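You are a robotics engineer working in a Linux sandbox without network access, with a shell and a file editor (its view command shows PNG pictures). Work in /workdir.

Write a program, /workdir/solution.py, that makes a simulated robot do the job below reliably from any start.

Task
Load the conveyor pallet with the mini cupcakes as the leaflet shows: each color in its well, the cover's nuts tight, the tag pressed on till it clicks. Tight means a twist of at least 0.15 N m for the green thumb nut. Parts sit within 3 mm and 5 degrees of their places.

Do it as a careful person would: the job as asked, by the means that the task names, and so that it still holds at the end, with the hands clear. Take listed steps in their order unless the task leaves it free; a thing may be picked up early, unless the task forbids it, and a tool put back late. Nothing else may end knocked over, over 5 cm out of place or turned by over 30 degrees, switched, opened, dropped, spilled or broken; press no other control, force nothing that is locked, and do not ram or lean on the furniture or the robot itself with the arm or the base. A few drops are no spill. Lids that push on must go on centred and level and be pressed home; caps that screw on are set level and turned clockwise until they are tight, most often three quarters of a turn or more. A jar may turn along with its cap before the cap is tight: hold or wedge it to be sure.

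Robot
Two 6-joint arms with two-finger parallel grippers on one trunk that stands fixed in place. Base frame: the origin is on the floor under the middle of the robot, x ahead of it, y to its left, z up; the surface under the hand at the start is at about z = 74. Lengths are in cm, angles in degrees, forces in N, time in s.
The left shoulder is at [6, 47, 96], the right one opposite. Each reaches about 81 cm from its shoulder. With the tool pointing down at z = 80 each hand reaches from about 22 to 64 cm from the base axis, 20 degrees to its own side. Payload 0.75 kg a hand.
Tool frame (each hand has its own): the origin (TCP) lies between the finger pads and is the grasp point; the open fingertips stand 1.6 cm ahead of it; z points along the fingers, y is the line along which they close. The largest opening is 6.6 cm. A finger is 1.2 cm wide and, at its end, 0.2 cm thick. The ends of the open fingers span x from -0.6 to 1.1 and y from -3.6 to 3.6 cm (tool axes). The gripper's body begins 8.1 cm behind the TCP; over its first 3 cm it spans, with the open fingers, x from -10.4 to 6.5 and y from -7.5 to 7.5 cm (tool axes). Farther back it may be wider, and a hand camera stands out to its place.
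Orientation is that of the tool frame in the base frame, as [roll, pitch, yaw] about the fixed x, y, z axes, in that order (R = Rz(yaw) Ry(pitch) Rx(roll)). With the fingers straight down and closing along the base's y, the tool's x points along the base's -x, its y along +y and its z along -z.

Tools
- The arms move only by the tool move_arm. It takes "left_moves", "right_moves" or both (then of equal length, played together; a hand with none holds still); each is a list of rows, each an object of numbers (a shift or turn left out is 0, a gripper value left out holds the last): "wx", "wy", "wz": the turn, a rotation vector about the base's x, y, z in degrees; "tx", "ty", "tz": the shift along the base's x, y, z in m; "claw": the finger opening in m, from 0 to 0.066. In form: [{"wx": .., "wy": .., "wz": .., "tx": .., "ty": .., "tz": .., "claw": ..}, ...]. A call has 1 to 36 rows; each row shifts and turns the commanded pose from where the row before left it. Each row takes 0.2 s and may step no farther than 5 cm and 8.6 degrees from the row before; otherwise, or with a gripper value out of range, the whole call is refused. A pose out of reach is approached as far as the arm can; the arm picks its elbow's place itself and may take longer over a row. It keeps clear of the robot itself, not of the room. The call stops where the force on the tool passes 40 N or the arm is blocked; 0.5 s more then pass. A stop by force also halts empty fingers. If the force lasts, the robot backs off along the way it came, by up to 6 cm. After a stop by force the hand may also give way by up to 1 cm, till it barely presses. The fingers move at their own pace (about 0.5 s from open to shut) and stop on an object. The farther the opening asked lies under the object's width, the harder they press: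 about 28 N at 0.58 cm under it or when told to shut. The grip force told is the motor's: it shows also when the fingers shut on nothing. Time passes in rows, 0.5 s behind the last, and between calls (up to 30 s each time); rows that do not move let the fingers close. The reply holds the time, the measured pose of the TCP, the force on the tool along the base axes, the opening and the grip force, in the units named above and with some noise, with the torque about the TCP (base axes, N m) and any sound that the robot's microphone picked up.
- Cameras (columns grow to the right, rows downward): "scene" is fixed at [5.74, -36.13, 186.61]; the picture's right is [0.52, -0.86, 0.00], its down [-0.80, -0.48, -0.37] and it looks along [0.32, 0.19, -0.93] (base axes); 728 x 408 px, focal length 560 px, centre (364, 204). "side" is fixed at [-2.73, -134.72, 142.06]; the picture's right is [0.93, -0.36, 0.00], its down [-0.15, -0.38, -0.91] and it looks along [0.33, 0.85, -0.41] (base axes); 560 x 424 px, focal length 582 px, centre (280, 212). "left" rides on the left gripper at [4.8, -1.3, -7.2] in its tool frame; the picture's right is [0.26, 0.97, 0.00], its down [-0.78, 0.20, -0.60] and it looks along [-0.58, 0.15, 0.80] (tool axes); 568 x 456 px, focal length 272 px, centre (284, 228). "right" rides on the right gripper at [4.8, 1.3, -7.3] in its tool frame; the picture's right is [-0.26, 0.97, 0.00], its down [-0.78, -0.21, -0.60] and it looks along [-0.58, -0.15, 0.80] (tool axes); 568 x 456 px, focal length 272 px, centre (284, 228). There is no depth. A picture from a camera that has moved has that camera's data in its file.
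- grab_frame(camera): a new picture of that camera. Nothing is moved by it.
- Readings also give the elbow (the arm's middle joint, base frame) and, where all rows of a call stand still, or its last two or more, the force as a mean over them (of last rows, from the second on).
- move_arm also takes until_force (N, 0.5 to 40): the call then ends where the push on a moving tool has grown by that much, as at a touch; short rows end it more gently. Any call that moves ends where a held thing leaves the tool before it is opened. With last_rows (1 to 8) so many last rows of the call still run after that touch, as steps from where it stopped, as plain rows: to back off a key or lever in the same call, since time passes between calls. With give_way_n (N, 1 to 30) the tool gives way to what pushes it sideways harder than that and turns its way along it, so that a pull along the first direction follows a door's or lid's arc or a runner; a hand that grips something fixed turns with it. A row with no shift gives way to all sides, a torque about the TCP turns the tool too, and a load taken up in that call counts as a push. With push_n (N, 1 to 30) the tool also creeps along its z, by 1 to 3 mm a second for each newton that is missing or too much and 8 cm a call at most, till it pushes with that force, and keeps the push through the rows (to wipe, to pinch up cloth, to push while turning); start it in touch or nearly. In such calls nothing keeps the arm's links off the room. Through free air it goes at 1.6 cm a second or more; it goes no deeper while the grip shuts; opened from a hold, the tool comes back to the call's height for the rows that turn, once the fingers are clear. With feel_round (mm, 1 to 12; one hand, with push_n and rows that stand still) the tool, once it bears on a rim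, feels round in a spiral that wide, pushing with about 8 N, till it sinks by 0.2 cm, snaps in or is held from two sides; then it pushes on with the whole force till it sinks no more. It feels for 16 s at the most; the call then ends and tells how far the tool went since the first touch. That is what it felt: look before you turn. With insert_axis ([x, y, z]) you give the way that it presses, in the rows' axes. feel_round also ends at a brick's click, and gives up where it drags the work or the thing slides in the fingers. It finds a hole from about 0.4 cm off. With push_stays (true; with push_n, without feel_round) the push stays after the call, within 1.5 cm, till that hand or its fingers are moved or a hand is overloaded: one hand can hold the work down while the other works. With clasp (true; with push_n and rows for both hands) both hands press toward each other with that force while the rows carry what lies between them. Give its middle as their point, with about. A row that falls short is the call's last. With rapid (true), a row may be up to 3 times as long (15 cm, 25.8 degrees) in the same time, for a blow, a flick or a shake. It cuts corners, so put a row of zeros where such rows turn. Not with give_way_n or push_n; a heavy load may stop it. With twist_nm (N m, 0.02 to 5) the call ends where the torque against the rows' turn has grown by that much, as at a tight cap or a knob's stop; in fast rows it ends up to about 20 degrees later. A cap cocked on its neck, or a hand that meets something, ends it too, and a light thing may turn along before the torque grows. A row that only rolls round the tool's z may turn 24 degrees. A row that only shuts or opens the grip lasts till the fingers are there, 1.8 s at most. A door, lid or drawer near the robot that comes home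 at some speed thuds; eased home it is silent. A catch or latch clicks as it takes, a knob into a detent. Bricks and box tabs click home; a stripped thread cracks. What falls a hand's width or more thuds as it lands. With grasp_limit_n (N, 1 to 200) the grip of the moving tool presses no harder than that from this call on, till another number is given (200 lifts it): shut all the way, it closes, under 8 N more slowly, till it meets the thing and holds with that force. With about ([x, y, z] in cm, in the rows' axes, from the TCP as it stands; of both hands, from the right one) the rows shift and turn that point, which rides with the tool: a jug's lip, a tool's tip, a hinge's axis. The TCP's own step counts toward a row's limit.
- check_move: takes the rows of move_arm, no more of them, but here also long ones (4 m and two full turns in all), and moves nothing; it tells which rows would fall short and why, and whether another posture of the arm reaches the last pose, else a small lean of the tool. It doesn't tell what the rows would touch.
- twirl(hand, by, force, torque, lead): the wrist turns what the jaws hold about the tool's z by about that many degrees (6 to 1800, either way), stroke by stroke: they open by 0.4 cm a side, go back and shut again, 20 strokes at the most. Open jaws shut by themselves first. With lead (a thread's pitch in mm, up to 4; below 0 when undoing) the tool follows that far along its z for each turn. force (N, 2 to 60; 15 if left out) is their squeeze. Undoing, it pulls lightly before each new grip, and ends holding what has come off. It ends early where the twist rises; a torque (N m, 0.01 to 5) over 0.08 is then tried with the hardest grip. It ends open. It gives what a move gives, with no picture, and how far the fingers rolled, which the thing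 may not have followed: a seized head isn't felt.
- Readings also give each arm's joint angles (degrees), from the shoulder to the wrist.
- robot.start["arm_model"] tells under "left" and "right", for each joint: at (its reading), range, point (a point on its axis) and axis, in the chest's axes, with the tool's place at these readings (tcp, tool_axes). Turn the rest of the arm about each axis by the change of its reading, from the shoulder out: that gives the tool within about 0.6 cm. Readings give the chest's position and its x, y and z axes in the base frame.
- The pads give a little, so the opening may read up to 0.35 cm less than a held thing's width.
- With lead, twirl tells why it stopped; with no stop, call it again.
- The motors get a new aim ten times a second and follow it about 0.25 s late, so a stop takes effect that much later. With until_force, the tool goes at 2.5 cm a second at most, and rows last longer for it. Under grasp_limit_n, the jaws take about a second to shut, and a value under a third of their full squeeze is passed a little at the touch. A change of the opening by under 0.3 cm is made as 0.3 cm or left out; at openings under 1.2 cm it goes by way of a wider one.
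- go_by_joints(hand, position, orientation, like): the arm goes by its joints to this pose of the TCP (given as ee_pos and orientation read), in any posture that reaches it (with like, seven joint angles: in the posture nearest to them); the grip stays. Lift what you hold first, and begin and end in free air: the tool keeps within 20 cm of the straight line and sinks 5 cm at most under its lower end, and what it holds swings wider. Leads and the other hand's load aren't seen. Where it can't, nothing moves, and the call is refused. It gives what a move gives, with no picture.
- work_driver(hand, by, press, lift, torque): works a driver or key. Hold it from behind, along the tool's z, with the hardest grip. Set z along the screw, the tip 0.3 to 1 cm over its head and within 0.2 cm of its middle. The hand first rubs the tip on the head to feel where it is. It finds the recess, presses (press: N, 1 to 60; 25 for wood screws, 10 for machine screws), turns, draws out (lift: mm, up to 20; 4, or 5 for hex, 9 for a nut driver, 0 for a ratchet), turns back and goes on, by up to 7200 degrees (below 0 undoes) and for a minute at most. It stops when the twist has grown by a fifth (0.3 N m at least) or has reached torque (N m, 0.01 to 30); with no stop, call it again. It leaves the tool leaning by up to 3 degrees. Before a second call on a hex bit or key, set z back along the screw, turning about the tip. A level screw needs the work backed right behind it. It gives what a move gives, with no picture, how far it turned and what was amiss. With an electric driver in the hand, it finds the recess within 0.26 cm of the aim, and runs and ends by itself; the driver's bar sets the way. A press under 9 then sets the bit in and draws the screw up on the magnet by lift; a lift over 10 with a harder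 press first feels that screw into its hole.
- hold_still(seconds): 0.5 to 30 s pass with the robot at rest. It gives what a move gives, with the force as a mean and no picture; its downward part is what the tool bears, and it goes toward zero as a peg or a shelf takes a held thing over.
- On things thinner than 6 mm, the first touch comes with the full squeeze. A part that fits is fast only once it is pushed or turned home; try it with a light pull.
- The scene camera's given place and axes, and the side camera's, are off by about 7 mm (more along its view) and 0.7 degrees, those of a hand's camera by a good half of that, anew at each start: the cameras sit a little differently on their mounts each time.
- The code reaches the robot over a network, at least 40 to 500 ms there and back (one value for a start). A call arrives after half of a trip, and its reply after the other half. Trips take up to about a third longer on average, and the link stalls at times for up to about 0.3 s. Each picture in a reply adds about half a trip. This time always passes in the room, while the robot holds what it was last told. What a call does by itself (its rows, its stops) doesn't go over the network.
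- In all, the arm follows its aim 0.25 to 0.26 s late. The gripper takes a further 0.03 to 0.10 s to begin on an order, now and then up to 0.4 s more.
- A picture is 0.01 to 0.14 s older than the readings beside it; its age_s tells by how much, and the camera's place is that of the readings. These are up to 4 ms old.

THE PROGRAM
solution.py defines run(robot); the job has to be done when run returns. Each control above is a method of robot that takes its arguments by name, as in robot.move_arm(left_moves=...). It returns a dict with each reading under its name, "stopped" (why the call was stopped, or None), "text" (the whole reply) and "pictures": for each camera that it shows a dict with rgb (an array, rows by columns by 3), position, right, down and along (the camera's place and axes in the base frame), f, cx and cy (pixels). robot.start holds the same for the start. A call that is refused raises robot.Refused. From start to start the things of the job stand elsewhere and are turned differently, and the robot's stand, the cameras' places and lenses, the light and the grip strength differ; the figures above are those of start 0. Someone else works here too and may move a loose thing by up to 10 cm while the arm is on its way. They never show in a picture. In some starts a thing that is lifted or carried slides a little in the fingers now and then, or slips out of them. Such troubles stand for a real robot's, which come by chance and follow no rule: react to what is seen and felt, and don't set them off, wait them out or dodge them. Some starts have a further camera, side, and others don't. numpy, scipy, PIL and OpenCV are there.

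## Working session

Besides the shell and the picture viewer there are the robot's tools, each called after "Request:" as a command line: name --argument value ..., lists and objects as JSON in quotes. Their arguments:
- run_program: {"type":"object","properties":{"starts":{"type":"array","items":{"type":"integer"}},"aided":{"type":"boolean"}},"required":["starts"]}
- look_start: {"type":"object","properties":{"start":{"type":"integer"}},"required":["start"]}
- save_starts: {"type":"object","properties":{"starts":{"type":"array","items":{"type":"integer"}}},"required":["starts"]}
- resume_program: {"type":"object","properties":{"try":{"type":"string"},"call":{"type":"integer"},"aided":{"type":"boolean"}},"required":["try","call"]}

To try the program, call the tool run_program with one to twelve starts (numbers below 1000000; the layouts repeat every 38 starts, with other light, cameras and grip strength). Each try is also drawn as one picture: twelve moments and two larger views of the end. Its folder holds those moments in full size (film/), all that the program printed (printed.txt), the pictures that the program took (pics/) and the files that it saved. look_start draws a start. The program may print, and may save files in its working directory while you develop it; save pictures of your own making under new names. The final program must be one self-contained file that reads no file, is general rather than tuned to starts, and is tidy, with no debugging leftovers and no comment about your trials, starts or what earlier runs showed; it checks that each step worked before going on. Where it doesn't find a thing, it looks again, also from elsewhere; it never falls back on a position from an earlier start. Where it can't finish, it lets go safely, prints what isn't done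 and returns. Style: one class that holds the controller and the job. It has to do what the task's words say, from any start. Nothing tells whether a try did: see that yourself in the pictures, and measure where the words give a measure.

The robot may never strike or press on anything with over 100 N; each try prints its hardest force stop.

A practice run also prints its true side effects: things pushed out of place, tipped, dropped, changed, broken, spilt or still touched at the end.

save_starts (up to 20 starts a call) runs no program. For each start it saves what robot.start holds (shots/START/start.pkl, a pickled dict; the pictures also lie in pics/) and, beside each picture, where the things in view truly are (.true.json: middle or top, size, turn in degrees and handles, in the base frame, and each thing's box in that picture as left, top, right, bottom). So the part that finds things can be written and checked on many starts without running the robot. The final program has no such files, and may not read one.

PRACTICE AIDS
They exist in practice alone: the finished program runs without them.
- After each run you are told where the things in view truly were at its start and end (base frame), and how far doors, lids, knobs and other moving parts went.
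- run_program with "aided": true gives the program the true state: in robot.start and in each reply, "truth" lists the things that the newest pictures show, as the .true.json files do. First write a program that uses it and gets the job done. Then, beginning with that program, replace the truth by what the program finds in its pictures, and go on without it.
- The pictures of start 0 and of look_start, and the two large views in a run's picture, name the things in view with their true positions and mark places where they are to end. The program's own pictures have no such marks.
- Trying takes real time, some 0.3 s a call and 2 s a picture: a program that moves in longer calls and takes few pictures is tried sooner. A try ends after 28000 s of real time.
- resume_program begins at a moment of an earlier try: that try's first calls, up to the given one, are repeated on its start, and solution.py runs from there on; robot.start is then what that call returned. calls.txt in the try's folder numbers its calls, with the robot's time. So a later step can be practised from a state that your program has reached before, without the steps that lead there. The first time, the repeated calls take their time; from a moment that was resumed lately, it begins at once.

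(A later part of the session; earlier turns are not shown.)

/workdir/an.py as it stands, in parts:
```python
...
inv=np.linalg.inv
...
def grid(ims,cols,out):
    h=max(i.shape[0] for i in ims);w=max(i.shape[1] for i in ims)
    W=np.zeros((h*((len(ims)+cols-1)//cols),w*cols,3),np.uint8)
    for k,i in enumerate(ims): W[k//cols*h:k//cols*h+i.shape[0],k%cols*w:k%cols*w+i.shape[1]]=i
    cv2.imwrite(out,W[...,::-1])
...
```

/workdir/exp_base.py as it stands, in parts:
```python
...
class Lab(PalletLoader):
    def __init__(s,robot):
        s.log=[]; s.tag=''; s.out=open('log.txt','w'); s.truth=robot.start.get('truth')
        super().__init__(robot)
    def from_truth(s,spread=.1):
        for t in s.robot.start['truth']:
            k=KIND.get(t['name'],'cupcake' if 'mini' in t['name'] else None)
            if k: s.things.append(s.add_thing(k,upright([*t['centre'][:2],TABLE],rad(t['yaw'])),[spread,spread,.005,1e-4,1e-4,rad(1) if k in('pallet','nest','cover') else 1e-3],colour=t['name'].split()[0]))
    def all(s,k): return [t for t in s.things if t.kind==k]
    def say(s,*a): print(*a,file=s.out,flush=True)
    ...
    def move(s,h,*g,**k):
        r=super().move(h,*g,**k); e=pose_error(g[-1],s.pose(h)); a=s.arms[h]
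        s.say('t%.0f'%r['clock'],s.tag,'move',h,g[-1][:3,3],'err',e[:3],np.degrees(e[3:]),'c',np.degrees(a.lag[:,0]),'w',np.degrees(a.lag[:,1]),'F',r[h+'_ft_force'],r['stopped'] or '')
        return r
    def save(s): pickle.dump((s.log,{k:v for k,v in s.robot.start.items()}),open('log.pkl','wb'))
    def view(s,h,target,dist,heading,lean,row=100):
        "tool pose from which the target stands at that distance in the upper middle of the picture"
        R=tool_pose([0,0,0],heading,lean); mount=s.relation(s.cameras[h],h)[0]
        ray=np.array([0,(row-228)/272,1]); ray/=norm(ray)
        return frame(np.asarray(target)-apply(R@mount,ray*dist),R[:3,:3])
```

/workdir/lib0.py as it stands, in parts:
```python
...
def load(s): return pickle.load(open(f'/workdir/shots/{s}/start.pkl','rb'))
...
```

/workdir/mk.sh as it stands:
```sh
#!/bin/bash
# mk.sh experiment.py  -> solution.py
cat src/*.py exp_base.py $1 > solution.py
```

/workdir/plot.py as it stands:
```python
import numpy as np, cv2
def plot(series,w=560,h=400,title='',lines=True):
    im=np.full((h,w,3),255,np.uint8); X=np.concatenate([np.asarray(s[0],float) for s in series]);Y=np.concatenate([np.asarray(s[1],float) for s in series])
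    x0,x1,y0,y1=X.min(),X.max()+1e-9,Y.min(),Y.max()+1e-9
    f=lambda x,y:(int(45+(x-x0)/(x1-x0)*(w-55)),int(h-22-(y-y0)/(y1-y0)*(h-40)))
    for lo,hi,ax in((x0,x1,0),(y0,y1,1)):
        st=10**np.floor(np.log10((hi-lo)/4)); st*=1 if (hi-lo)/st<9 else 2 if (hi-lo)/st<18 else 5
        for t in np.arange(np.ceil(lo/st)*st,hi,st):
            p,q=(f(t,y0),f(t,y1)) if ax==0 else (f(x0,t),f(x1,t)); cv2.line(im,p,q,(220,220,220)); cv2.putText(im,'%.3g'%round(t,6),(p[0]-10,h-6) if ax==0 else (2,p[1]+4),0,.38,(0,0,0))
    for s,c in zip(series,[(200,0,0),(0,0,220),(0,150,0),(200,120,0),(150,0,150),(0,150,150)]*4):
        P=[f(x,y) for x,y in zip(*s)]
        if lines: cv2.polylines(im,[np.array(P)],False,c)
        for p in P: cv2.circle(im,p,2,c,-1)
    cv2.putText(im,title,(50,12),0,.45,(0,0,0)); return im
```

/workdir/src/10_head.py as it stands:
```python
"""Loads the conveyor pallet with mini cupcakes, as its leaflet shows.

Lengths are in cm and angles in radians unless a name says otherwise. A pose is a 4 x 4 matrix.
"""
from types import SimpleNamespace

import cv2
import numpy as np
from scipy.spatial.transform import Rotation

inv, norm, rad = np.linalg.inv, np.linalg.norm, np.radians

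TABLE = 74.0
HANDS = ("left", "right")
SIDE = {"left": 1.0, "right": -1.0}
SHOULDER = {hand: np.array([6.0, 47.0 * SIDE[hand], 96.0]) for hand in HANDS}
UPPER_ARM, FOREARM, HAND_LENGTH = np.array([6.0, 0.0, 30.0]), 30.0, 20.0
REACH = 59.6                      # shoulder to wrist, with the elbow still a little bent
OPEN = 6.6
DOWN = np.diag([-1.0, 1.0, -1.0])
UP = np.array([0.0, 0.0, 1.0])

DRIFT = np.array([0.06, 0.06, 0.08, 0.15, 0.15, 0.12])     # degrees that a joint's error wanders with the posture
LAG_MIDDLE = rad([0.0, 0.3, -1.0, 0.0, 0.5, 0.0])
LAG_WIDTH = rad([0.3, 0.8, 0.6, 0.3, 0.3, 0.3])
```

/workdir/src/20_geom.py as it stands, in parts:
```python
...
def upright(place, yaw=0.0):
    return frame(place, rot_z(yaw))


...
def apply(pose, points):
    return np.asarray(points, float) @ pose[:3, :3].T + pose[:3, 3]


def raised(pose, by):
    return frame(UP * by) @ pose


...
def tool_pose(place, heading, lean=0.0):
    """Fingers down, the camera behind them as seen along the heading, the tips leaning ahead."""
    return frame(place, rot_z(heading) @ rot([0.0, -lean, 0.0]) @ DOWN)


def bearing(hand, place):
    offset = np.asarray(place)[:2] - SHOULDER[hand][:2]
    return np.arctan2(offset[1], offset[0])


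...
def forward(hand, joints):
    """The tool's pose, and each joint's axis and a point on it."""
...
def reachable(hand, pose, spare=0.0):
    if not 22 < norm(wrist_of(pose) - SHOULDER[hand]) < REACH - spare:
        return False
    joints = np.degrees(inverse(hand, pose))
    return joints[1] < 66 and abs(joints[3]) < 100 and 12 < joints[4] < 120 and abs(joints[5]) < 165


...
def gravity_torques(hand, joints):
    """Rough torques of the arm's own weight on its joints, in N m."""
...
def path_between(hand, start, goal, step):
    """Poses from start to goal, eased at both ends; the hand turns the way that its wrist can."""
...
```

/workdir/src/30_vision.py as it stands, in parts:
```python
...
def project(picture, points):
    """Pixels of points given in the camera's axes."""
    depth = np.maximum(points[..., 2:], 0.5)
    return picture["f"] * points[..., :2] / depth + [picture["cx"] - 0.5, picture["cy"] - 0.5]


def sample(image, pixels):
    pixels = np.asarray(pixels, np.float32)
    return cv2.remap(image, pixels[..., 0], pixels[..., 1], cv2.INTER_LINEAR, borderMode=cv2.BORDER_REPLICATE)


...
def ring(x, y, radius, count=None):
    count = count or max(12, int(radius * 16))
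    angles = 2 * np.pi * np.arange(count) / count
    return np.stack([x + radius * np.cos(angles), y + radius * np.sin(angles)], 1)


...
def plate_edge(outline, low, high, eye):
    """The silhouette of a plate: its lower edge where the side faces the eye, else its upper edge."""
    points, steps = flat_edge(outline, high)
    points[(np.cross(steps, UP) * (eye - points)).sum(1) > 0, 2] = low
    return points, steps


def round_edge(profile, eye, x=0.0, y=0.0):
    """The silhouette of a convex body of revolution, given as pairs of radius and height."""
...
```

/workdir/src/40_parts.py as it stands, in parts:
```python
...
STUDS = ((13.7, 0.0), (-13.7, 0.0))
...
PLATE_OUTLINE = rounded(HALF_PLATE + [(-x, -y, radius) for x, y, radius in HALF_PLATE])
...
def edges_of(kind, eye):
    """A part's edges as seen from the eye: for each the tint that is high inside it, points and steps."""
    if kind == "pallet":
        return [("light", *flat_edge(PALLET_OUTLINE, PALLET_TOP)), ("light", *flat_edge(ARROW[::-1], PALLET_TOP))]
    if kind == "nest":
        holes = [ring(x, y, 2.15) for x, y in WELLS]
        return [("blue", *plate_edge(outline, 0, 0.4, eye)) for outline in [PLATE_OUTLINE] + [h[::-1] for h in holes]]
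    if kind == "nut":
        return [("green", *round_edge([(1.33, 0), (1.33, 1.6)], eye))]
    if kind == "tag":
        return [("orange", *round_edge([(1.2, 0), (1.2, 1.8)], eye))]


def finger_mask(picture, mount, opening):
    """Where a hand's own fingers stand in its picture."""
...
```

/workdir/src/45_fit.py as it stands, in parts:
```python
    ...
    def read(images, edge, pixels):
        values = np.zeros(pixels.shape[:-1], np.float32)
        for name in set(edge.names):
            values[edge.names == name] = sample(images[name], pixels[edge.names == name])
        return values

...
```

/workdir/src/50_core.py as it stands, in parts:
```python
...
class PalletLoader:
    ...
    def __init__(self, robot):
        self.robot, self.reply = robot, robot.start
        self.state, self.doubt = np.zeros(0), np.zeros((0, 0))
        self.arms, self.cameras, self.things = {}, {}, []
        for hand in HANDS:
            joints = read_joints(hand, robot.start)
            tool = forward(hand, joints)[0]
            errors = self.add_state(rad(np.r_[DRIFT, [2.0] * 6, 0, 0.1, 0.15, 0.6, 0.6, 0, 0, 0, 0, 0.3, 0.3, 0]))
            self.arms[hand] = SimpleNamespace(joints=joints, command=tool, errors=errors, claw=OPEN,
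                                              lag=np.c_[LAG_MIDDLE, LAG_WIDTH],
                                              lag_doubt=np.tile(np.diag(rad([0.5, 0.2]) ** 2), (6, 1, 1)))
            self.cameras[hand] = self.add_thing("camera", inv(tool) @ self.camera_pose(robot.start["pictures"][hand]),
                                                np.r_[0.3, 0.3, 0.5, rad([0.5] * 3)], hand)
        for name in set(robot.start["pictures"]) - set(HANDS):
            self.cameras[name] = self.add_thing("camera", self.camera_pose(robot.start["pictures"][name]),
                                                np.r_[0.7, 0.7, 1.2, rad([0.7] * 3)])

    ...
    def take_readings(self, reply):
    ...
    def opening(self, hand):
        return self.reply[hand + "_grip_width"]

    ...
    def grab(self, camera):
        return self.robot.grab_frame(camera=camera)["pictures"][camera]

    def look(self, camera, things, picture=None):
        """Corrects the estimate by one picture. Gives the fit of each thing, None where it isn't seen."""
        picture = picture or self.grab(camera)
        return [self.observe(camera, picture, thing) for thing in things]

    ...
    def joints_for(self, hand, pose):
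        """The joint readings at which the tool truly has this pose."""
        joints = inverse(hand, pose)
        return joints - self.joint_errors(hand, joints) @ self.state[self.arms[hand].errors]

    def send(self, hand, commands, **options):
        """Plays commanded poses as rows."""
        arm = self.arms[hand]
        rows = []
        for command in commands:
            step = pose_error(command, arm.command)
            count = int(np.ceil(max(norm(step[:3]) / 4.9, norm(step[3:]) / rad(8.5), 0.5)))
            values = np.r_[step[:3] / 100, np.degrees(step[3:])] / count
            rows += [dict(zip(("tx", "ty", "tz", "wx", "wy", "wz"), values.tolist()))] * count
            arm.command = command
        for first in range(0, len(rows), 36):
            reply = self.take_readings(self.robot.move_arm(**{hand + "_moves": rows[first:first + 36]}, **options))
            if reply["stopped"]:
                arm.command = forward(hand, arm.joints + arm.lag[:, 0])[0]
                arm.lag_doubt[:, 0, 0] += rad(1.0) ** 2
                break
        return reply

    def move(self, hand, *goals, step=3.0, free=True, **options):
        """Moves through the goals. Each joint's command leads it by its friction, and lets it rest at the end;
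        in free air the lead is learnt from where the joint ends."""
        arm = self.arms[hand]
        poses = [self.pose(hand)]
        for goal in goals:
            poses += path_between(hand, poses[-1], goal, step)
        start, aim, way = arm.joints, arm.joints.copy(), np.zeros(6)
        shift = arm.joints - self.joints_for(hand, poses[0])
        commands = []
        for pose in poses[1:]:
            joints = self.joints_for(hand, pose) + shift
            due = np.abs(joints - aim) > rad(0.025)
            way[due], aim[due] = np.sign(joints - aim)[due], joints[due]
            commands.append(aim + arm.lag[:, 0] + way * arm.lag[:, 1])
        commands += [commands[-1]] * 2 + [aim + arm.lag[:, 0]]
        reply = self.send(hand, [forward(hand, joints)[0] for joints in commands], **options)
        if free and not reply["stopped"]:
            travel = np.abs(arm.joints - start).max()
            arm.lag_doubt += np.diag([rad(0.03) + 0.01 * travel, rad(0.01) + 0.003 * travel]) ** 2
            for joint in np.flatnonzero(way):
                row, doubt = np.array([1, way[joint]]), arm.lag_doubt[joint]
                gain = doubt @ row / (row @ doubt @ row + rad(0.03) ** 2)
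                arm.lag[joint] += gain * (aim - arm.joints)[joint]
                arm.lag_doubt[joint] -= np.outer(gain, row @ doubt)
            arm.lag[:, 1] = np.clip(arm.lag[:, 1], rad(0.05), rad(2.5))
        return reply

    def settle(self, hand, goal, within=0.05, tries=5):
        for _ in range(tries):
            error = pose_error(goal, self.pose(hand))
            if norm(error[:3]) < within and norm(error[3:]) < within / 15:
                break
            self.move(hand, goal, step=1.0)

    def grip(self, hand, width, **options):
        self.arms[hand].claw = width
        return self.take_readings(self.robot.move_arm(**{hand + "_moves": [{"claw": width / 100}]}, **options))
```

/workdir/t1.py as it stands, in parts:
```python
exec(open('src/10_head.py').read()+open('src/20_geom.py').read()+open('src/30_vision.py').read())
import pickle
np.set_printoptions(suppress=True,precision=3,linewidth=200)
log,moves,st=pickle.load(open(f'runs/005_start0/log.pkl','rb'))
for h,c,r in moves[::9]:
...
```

```bash
cd /workdir && cat > b1.py <<'E'
from an import *
from plot import plot
D=pickle.load(open(f'runs/010_start0/d.pkl','rb'))
ims=[]; n=np.arange(len(D))
for j in range(6):
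    ims.append(plot([(n,[np.degrees(d[1][j]) for d in D]),(n,[np.degrees(d[2][j]) for d in D])],w=1000,h=220,title=f'cmd, q j{j+1}'))
    ims.append(plot([(n,[d[3][j] for d in D])],w=700,h=220,title=f'tau j{j+1}'))
grid(ims,2,'v/a.png')
E
python3 b1.py
```

```text
(no output)
```

View /workdir/v/a.png

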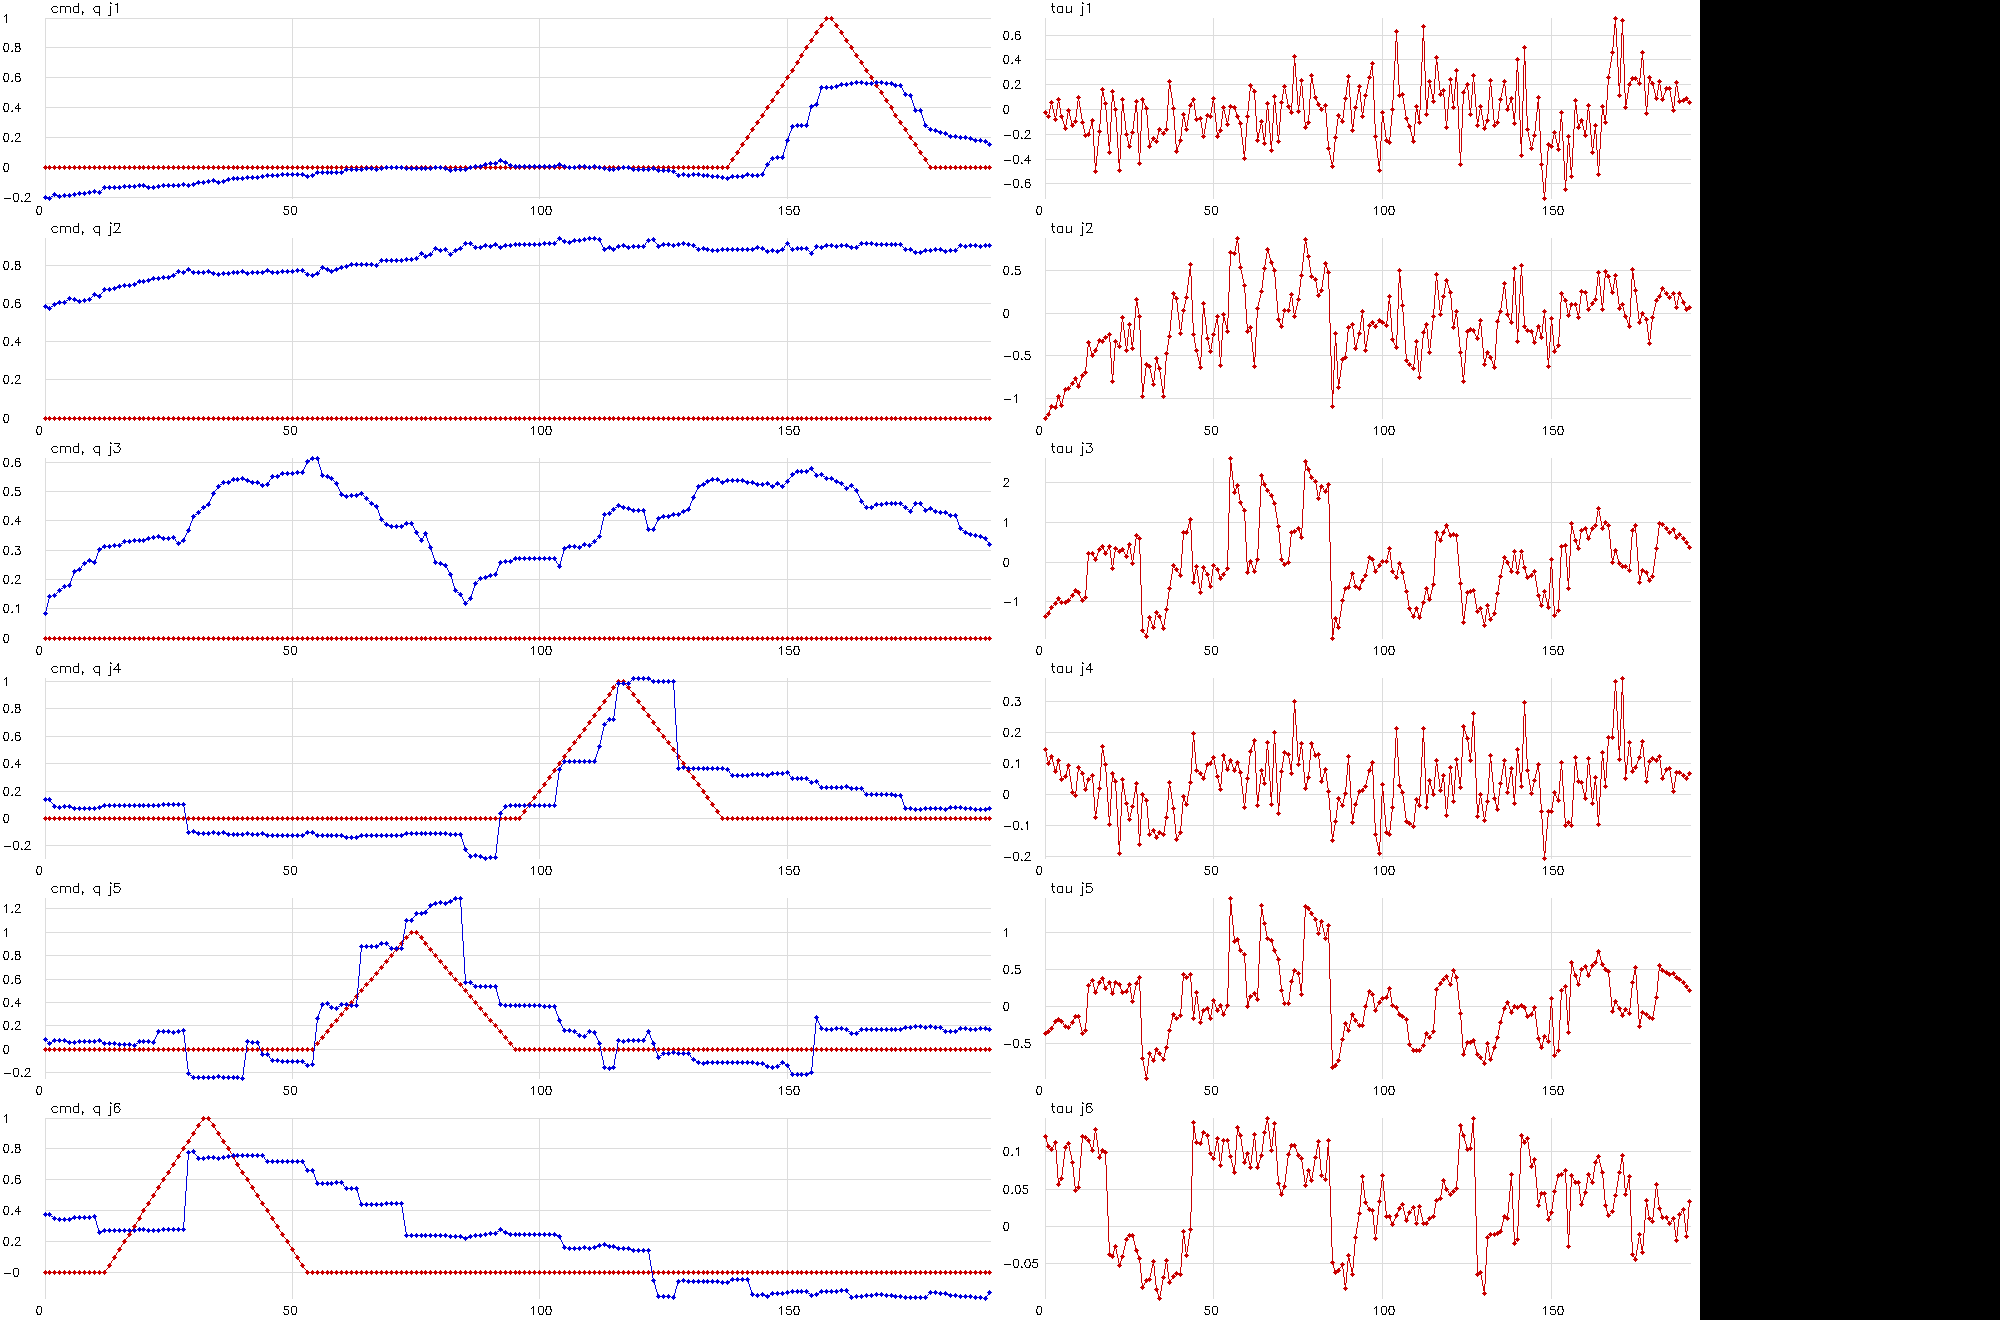

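```bash
cd /workdir && cat > tools.py <<'E'
import glob,pickle,sys
exec(''.join(open(f).read() for f in sorted(glob.glob('/workdir/src/*.py'))))
from an import grid
from scipy import ndimage as ndi
from plot import plot
np.set_printoptions(suppress=True,precision=2,linewidth=200)
def rlog(run): return pickle.load(open(glob.glob(f'/workdir/runs/{run}')[0]+'/log.pkl','rb'))
def views_of(log,kind,tag=None,k=0):
    out=[]
    for e in log:
        if e['cam'] in HANDS and (tag is None or e['tag']==tag):
            P=[p for kk,c,p in e['things'] if kk==kind][k]
            out.append((e['pic'],inv(e['eye'])@P,finger_mask(e['pic'],inv(e['tools'][e['cam']])@e['eye'],e['reply'][e['cam']+'_grip_width'])))
    return out
def ticks(im,x0,x1,y0,y1,res,txt=''):
    st=.5 if x1-x0<7 else 1
    for x in np.arange(np.ceil(x0/st)*st,x1,st): X=int((x-x0)*res); cv2.line(im,(X,0),(X,6),(255,0,0)); cv2.putText(im,'%g'%x,(X-10,16),0,.33,(255,0,0))
    for y in np.arange(np.ceil(y0/st)*st,y1,st): Y=int((y1-y)*res); cv2.line(im,(0,Y),(6,Y),(255,0,0)); cv2.putText(im,'%g'%y,(8,Y+3),0,.33,(255,0,0))
    cv2.putText(im,txt,(40,im.shape[0]-5),0,.4,(255,255,0)); return im
def stack(views,z,x0,x1,y0,y1,res,maxd=35,grad=False,gain=1,plane='xy'):
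    u,v=np.meshgrid(x0+(np.arange(int((x1-x0)*res))+.5)/res,y1-(np.arange(int((y1-y0)*res))+.5)/res)
    X=np.stack({'xy':[u,v,0*u+z],'xz':[u,0*u+z,v],'yz':[0*u+z,u,v]}[plane],-1); acc=0;W=1e-6
    for p,M,mask in views:
        C=apply(M,X); q=project(p,C); w=(sample(np.pad(1-mask[1:-1,1:-1],1).astype(np.float32),q)>.99)&(norm(C,axis=-1)<maxd)&(C[...,2]>1)
        im=cv2.remap(p['rgb'],*np.moveaxis(q.astype(np.float32),-1,0),cv2.INTER_CUBIC).astype(np.float32)
        if grad:
            g=np.sqrt(im.mean(2)+10); g=np.hypot(ndi.gaussian_filter(g,1.5,order=(0,1)),ndi.gaussian_filter(g,1.5,order=(1,0))); im=np.repeat((g*res/grad).clip(0,1)[...,None]*400,3,2)
        acc=acc+im*w[...,None];W=W+w[...,None]
    return ticks((gain*acc/W).clip(0,255).astype(np.uint8).copy(),x0,x1,y0,y1,res,'%s %g'%(plane,z))
def overlay(e,S=1,gamma=.7,label=''):
    im=cv2.resize((255*(e['pic']['rgb']/255.)**gamma).astype(np.uint8),None,fx=S,fy=S,interpolation=cv2.INTER_CUBIC)
    for kind,ok,f in e.get('fits',[]):
        if f:
            for u,g in zip(f[0],f[1]): cv2.circle(im,tuple(int(round(x*4)) for x in (u+.5)*S-.5),4,((0,255,0) if ok else (255,255,0)) if g else (255,0,0),-1,shift=2)
    cv2.putText(im,label+' '+e['tag']+' '+e['cam'],(4,im.shape[0]-6),0,.45,(255,255,0))
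    return im
E
cat > b1.py <<'E'
from tools import *
V=[];C=[]
for r in ('008_start0','008_start7'):
    log,st=rlog(r); V+=views_of(log,'nest','nest'); C+=views_of(log,'cover','cover')
    print([l.strip() for l in open(f'runs/{r}/log.txt') if 'nest ' in l and 'see' in l][:30])
flip=lambda V:V+[(p,M@upright([0,0,0],np.pi),m) for p,M,m in V]
V=flip(V);C=flip(C)
grid([stack(V,z,-1,16.5,-1,8,45,grad=8) for z in (0,.3,.5,3.6)]+[stack(C,z,-1,16.5,-1,8,45,grad=3) for z in (0,.3,6.2,7.9)],2,'v/a.png')
E
python3 b1.py
```

```text
['see scene nest ok  part 0.84 len 650 surprise 0.2 rms 0.27 bias 0.68', 'see right nest ok  part 0.92 len 1429 surprise 10.5 rms 0.36 bias 0.54', 'see right nest ok  part 0.91 len 1592 surprise 4.9 rms 0.38 bias 0.45', 'see right nest ok  part 0.88 len 1398 surprise 5.2 rms 0.33 bias 0.38', 'see right nest ok  part 0.90 len 1186 surprise 3.6 rms 0.36 bias 0.58', 'see right nest ok  part 0.89 len 1188 surprise 1.1 rms 0.38 bias 0.59', 'see right nest ok  part 0.98 len 1096 surprise 6.7 rms 0.39 bias 0.48', 'see right nest ok  part 1.00 len 370 surprise 3.3 rms 0.28 bias 1.02', 'see right nest ok  part 1.00 len 70 surprise 0.0 rms 0.17 bias 0.10', 'see right nest ok  part 0.99 len 299 surprise 1.9 rms 0.44 bias 0.70', 'see right nest ok  part 0.89 len 619 surprise 0.2 rms 0.45 bias 0.67']
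['see scene nest ok  part 0.66 len 517 surprise 0.6 rms 0.33 bias 0.64', 'see right nest ok  part 0.92 len 1518 surprise 7.9 rms 0.41 bias 0.54', 'see right nest ok  part 0.93 len 1015 surprise 2.8 rms 0.48 bias 0.35', 'see right nest ok  part 0.99 len 1510 surprise 3.3 rms 0.41 bias 0.53', 'see right nest ok  part 0.84 len 1097 surprise 10.0 rms 0.40 bias 0.65', 'see right nest ok  part 0.93 len 1617 surprise 3.2 rms 0.37 bias 0.72', 'see right nest ok  part 0.96 len 963 surprise 13.7 rms 0.40 bias 0.30', 'see right nest ok  part 0.97 len 1480 surprise 4.0 rms 0.34 bias 0.49', 'see right nest ok  part 0.83 len 697 surprise 7.9 rms 0.39 bias 0.46', 'see right nest BAD', 'see right nest BAD']
```

View /workdir/v/a.png

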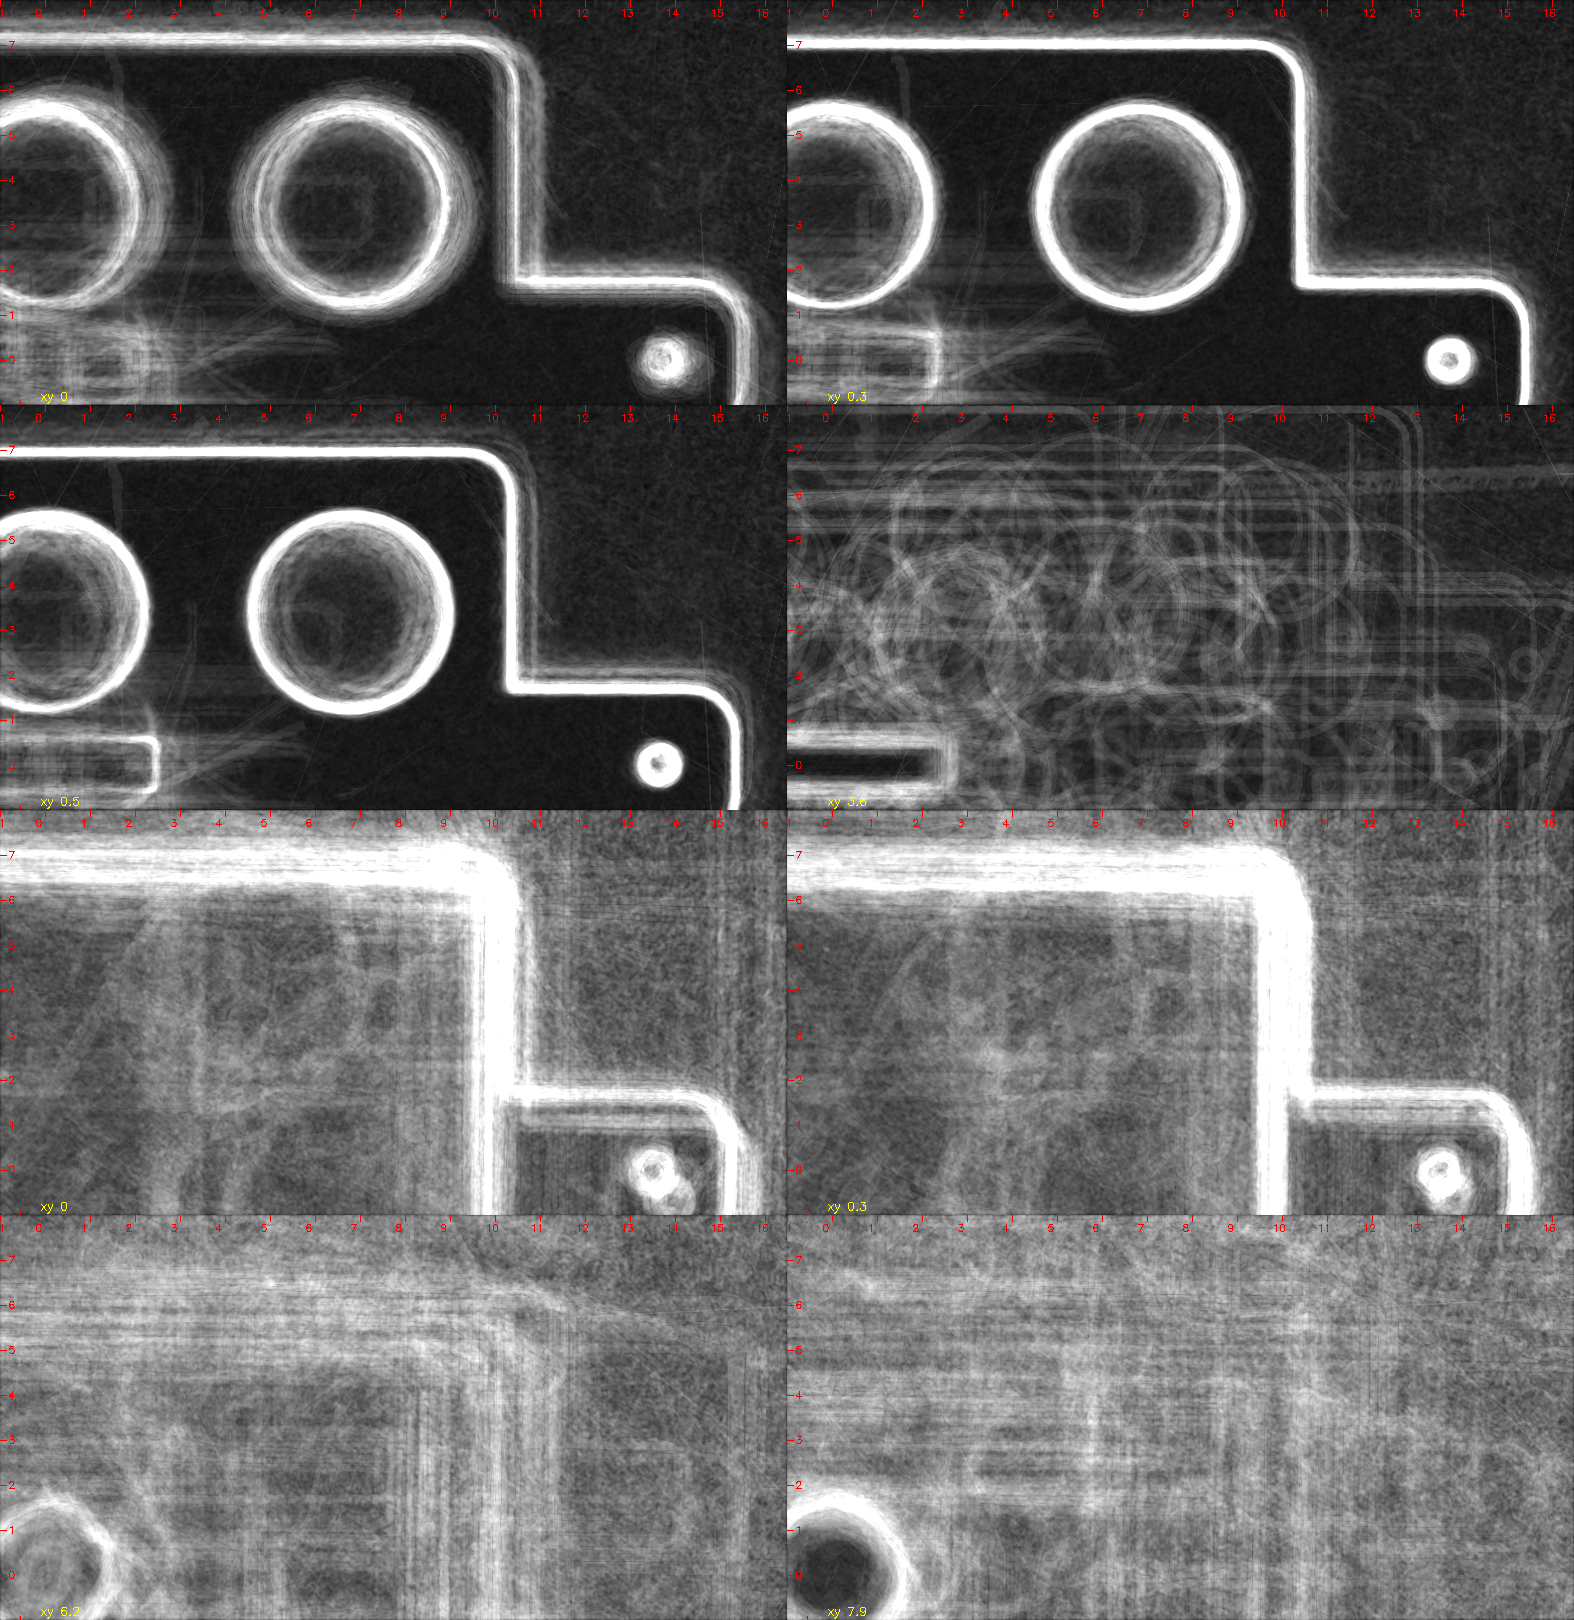

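```bash
cd /workdir && cat > b1.py <<'E'
from tools import *
ims=[]
for r in ('008_start0','008_start7'):
    log,st=rlog(r); L=[e for e in log if e['tag']=='cover']; print(len(L))
    ims+=[overlay(e)[:330] for e in L]
grid(ims[::2][:9],3,'v/a.png')
E
python3 b1.py
```

```text
9
11
```

View /workdir/v/a.png

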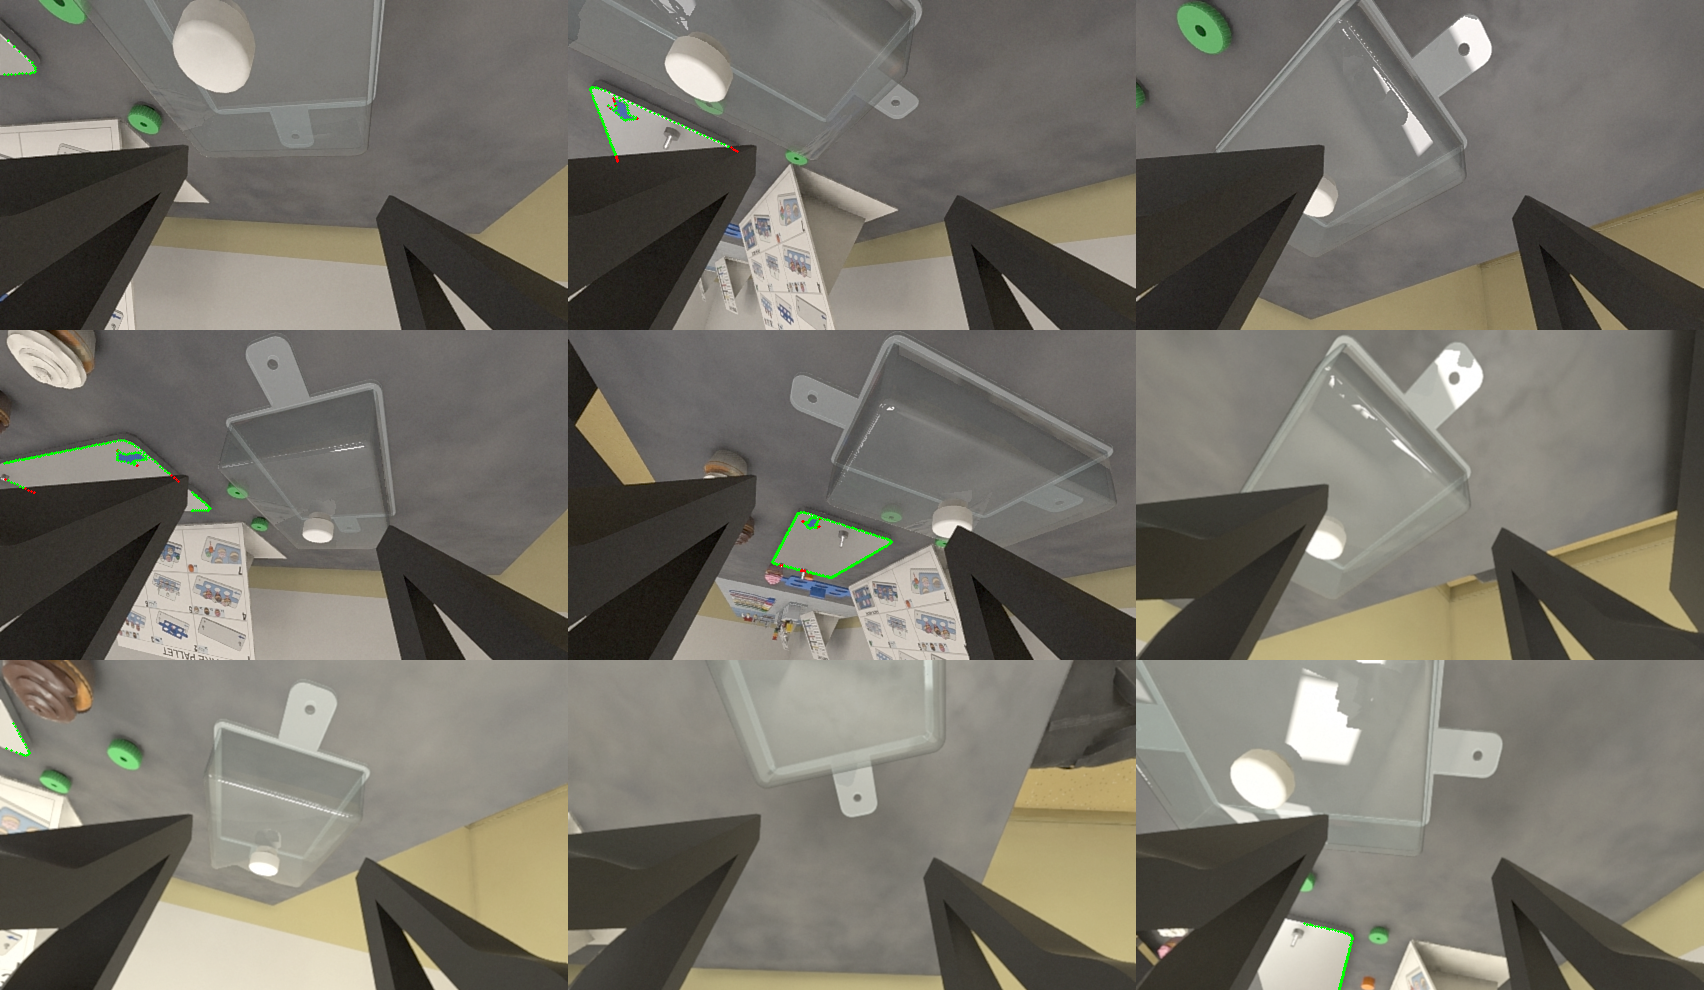

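```bash
cd /workdir && python3 - <<'E'
import re
p='src/50_core.py'; s=open(p).read()
a=s.index('    def move(self'); b=s.index('    def settle(')
s=s[:a]+'''    def lead(self, hand, joints, way):
        """How far the command has to be ahead of each joint, for its sag and for its friction on the given way."""
        torques = gravity_torques(hand, joints)
        return self.arms[hand].lag - SAG * torques + way * (FRICTION + LOAD_FRICTION * np.abs(torques))

    def move(self, hand, *goals, step=3.0, free=True, **options):
        """Moves through the goals. Each joint's command leads it by its friction, and lets it rest at the end;
        in free air the lead is corrected by where the joint ends."""
        arm = self.arms[hand]
        poses = [self.pose(hand)]
        for goal in goals:
            poses += path_between(hand, poses[-1], goal, step)
        start, aim, way = arm.joints, arm.joints.copy(), np.zeros(6)
        shift = arm.joints - self.joints_for(hand, poses[0])
        commands = []
        for pose in poses[1:]:
            joints = self.joints_for(hand, pose) + shift
            due = np.abs(joints - aim) > rad(0.03)
            way[due], aim[due] = np.sign(joints - aim)[due], joints[due]
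            commands.append(aim + self.lead(hand, aim, way))
        commands += [commands[-1]] * 2 + [aim + self.lead(hand, aim, 0.0)]
        reply = self.send(hand, [forward(hand, joints)[0] for joints in commands], **options)
        self.lag_data = (hand, start, aim, way, commands[-2], arm.joints)
        if free and not reply["stopped"]:
            arm.lag = arm.lag + 0.35 * np.abs(way) * (aim - arm.joints)
        return reply

    def resume_control(self, hand):
        """In free air, gives the arm an outright command for where it is, so that later rows add to a known one."""
        arm = self.arms[hand]
        arm.command = forward(hand, arm.joints + self.lead(hand, arm.joints, 0.0))[0]
        self.take_readings(self.robot.go_by_joints(
            hand=hand, position=arm.command[:3, 3].tolist(), like=list(self.reply[hand + "_joint angles"]),
            orientation=Rotation.from_matrix(arm.command[:3, :3]).as_euler("xyz", degrees=True).tolist()))

'''+s[b:]
s=s.replace('''                arm.command = forward(hand, arm.joints + arm.lag[:, 0])[0]
                arm.lag_doubt[:, 0, 0] += rad(1.0) ** 2
''','''                arm.command = forward(hand, arm.joints + self.lead(hand, arm.joints, 0.0))[0]
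''')
s=s.replace('''claw=OPEN,
                                              lag=np.c_[LAG_MIDDLE, LAG_WIDTH],
                                              lag_doubt=np.tile(np.diag(rad([0.5, 0.2]) ** 2), (6, 1, 1)))''','claw=OPEN, lag=np.zeros(6))')
open(p,'w').write(s)
p='src/10_head.py'; s=open(p).read()
s=s[:s.index('LAG_MIDDLE')]+'''SAG = rad([0.0, 0.13, 0.1, 0.0, 0.5, 0.0])                 # per N m of the arm's own weight
FRICTION = rad([0.2, 0.7, 0.3, 0.1, 0.15, 0.25])
LOAD_FRICTION = rad([0.0, 0.0, 0.0, 0.0, 0.0, 0.0])

'''
open(p,'w').write(s)
p='exp_base.py'; s=open(p).read()
s=s.replace("""'c',np.degrees(a.lag[:,0]),'w',np.degrees(a.lag[:,1]),""","""'c',np.degrees(a.lag),""").replace("a=s.arms[h]\n","a=s.arms[h]; s.lags.append((k,s.lag_data))\n").replace("s.log=[];","s.log=[]; s.lags=[];")
s=s.replace("def save(s): ","def save(s): pickle.dump(s.lags,open('lags.pkl','wb')); ")
s+='''    def start(s):
        s.park={h:tool_pose([24,45*SIDE[h],100],0) for h in HANDS}
        for h in HANDS: s.resume_control(h); s.move(h,raised(s.pose(h),2),s.park[h])
    def calibrate(s,h):
        pal=s.all('pallet')[0]; P=s.pose(pal); s.tag='cal'
        near=min([apply(P,[x,-2,1]) for x in (-11,11)],key=lambda e:norm(e-SHOULDER[h])); b=bearing(h,near)
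        for d,hd,ln in [(34,b,20),(26,b,10),(22,b+1.2,0),(22,b-1.2,0),(26,b,35),(20,b,-5)]:
            G=s.view(h,near,d,hd,rad(ln))
            if reachable(h,G) and G[2,3]>84: s.move(h,G); s.look(h,[pal])
    def home(s,h): s.move(h,raised(s.pose(h),max(0,92-s.pose(h)[2,3])),s.park[h])
'''
open(p,'w').write(s)
p='src/40_parts.py'; s=open(p).read()
s=s.replace('''    if kind == "nut":''','''    if kind == "cover":
        holes = [ring(x, y, 0.35)[::-1] for x, y in STUDS]
        return ([("light", *plate_edge(outline, 0, 0.3, eye)) for outline in [PLATE_OUTLINE] + holes]
                + [("light", *round_edge([(1.5, 6.5), (1.5, 7.9)], eye))])
    if kind == "nut":''').replace('10.3','10.4').replace('2.15','2.2').replace('plate_edge(outline, 0, 0.4','plate_edge(outline, 0, 0.5')
open(p,'w').write(s)
E
cat > e3.py <<'E'

def run(robot):
    s=Lab(robot); s.from_truth(.05)
    try:
        s.start(); pal=s.all('pallet')[0]; s.tag='scene'; s.look('scene',[pal])
        for h in ('right','left'):
            s.calibrate(h)
            for t in s.things:
                p=s.pose(t)[:3,3]
                if t.kind in('pallet','nest') or min(HANDS,key=lambda k:norm(p-SHOULDER[k]))!=h or p[0]>56: continue
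                s.tag=t.kind+' '+t.colour; b=bearing(h,p)
                z={'cupcake':3,'cover':4}.get(t.kind,1)
                vs={'cupcake':[(20,b,10),(14,b,15),(17,b+1,45)],'cover':[(26,b,0),(22,b+1.3,10),(22,b-1.3,10),(24,b+.8,35),(24,b-.8,35),(26,b,65),(17,b,10)]}.get(t.kind,[(20,b,10),(14,b,15),(16,b+1,10),(20,b-1,35)])
                for d,hd,ln in vs:
                    G=s.view(h,p+UP*z,d,hd,rad(ln),row=120)
                    if not reachable(h,G) or G[2,3]<(85 if t.kind=='cover' else 79.5): s.say('skip',G[:3,3]); continue
                    up=lambda M:raised(M,max(0,87-M[2,3]))
                    if G[2,3]<84: G=raised(G,84-G[2,3]) if ln>20 else raised(G,max(0,82-G[2,3]))
                    s.move(h,up(s.pose(h)),up(G),G); s.look(h,[pal]+([t] if t.kind!='cupcake' else []))
            s.home(h)
        s.tag='grip'; s.grip('right',3.6)
        s.move('left',s.view('left',[34,-8,102],26,rad(-80),rad(60),row=130))
        for hd in (10,100,55,-80):
            s.move('right',tool_pose([34,-8,98],rad(hd),0)); s.grab('left')
    finally: s.save()
E
./mk.sh e3.py; python3 -c "import solution"
```

```text
(no output)
```

Request:
run_program --starts '[9,24]' --aided true

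```text
start 9: the program ran to its end; ended at 274 s after 107 calls; force stops 0; side effects: none; picture: runs/011_start9/film.png
truly, at the start (base frame, cm): conveyor pallet middle [49.7, -7.8, 75.9], turned -94.0 degrees; nest plate middle [48.0, -44.2, 75.8], turned 13.0 degrees; pink mini cupcake middle [27.1, -27.2, 76.7], turned 177.0 degrees; white mini cupcake middle [30.8, 12.9, 76.7], turned -68.0 degrees; brown mini cupcake middle [33.2, -4.8, 76.7], turned -1.0 degrees; white mini cupcake middle [35.5, -11.6, 76.7], turned 24.0 degrees; brown mini cupcake middle [28.5, 2.6, 76.7], turned -38.0 degrees; pink mini cupcake middle [26.8, -20.1, 76.7], turned -85.0 degrees; clear cover middle [39.0, 33.7, 77.9], turned 157.0 degrees; green thumb nut middle [28.2, -13.9, 74.8], turned -113.0 degrees; green thumb nut middle [47.2, 14.5, 74.8], turned -149.0 degrees; orange tag middle [41.5, -30.1, 74.9], turned 151.0 degrees; cupcake pallet leaflet middle [73.3, -8.1, 87.3], turned -97.0 degrees
truly, at the end (base frame, cm): conveyor pallet middle [49.7, -7.8, 75.9], turned -94.0 degrees; nest plate middle [48.0, -44.2, 75.8], turned 13.0 degrees; pink mini cupcake middle [27.1, -27.2, 76.7], turned 177.0 degrees; white mini cupcake middle [30.8, 12.9, 76.7], turned -68.0 degrees; brown mini cupcake middle [33.2, -4.8, 76.7], turned -1.0 degrees; white mini cupcake middle [35.5, -11.6, 76.7], turned 24.0 degrees; brown mini cupcake middle [28.5, 2.6, 76.7], turned -38.0 degrees; pink mini cupcake middle [26.8, -20.1, 76.7], turned -85.0 degrees; clear cover middle [39.0, 33.7, 77.9], turned 157.0 degrees; green thumb nut middle [28.2, -13.9, 74.8], turned -113.0 degrees; green thumb nut middle [47.2, 14.5, 74.8], turned -149.0 degrees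; orange tag middle [41.5, -30.1, 74.9], turned 151.0 degrees; cupcake pallet leaflet middle [73.3, -8.1, 87.3], turned -97.0 degrees

start 24: the program ran to its end; ended at 266 s after 111 calls; force stops 0; side effects: none; picture: runs/011_start24/film.png
truly, at the start (base frame, cm): conveyor pallet middle [46.5, -3.5, 75.9], turned -90.0 degrees; nest plate middle [39.4, -43.1, 75.8], turned -29.0 degrees; pink mini cupcake middle [40.9, -25.0, 76.7], turned -20.0 degrees; white mini cupcake middle [30.8, 17.2, 76.7], turned 100.0 degrees; brown mini cupcake middle [31.8, 0.1, 76.7], turned 179.0 degrees; white mini cupcake middle [32.7, -14.1, 76.7], turned 111.0 degrees; brown mini cupcake middle [24.3, -4.6, 76.7], turned -42.0 degrees; pink mini cupcake middle [31.2, -23.5, 76.7], turned 92.0 degrees; clear cover middle [38.5, 38.2, 77.9], turned -54.0 degrees; green thumb nut middle [53.2, 15.8, 74.8], turned -107.0 degrees; green thumb nut middle [41.0, 16.4, 74.8], turned 65.0 degrees; orange tag middle [47.6, -24.7, 74.9], turned 85.0 degrees; cupcake pallet leaflet middle [69.6, -9.6, 87.3], turned -90.0 degrees
truly, at the end (base frame, cm): conveyor pallet middle [46.5, -3.5, 75.9], turned -90.0 degrees; nest plate middle [39.4, -43.1, 75.8], turned -29.0 degrees; pink mini cupcake middle [40.9, -25.0, 76.7], turned -20.0 degrees; white mini cupcake middle [30.8, 17.2, 76.7], turned 100.0 degrees; brown mini cupcake middle [31.8, 0.1, 76.7], turned 179.0 degrees; white mini cupcake middle [32.7, -14.1, 76.7], turned 111.0 degrees; brown mini cupcake middle [24.3, -4.6, 76.7], turned -42.0 degrees; pink mini cupcake middle [31.2, -23.5, 76.7], turned 92.0 degrees; clear cover middle [38.5, 38.2, 77.9], turned -54.0 degrees; green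 thumb nut middle [53.2, 15.8, 74.8], turned -107.0 degrees; green thumb nut middle [41.0, 16.4, 74.8], turned 65.0 degrees; orange tag middle [47.6, -24.7, 74.9], turned 85.0 degrees; cupcake pallet leaflet middle [69.6, -9.6, 87.3], turned -90.0 degrees
```

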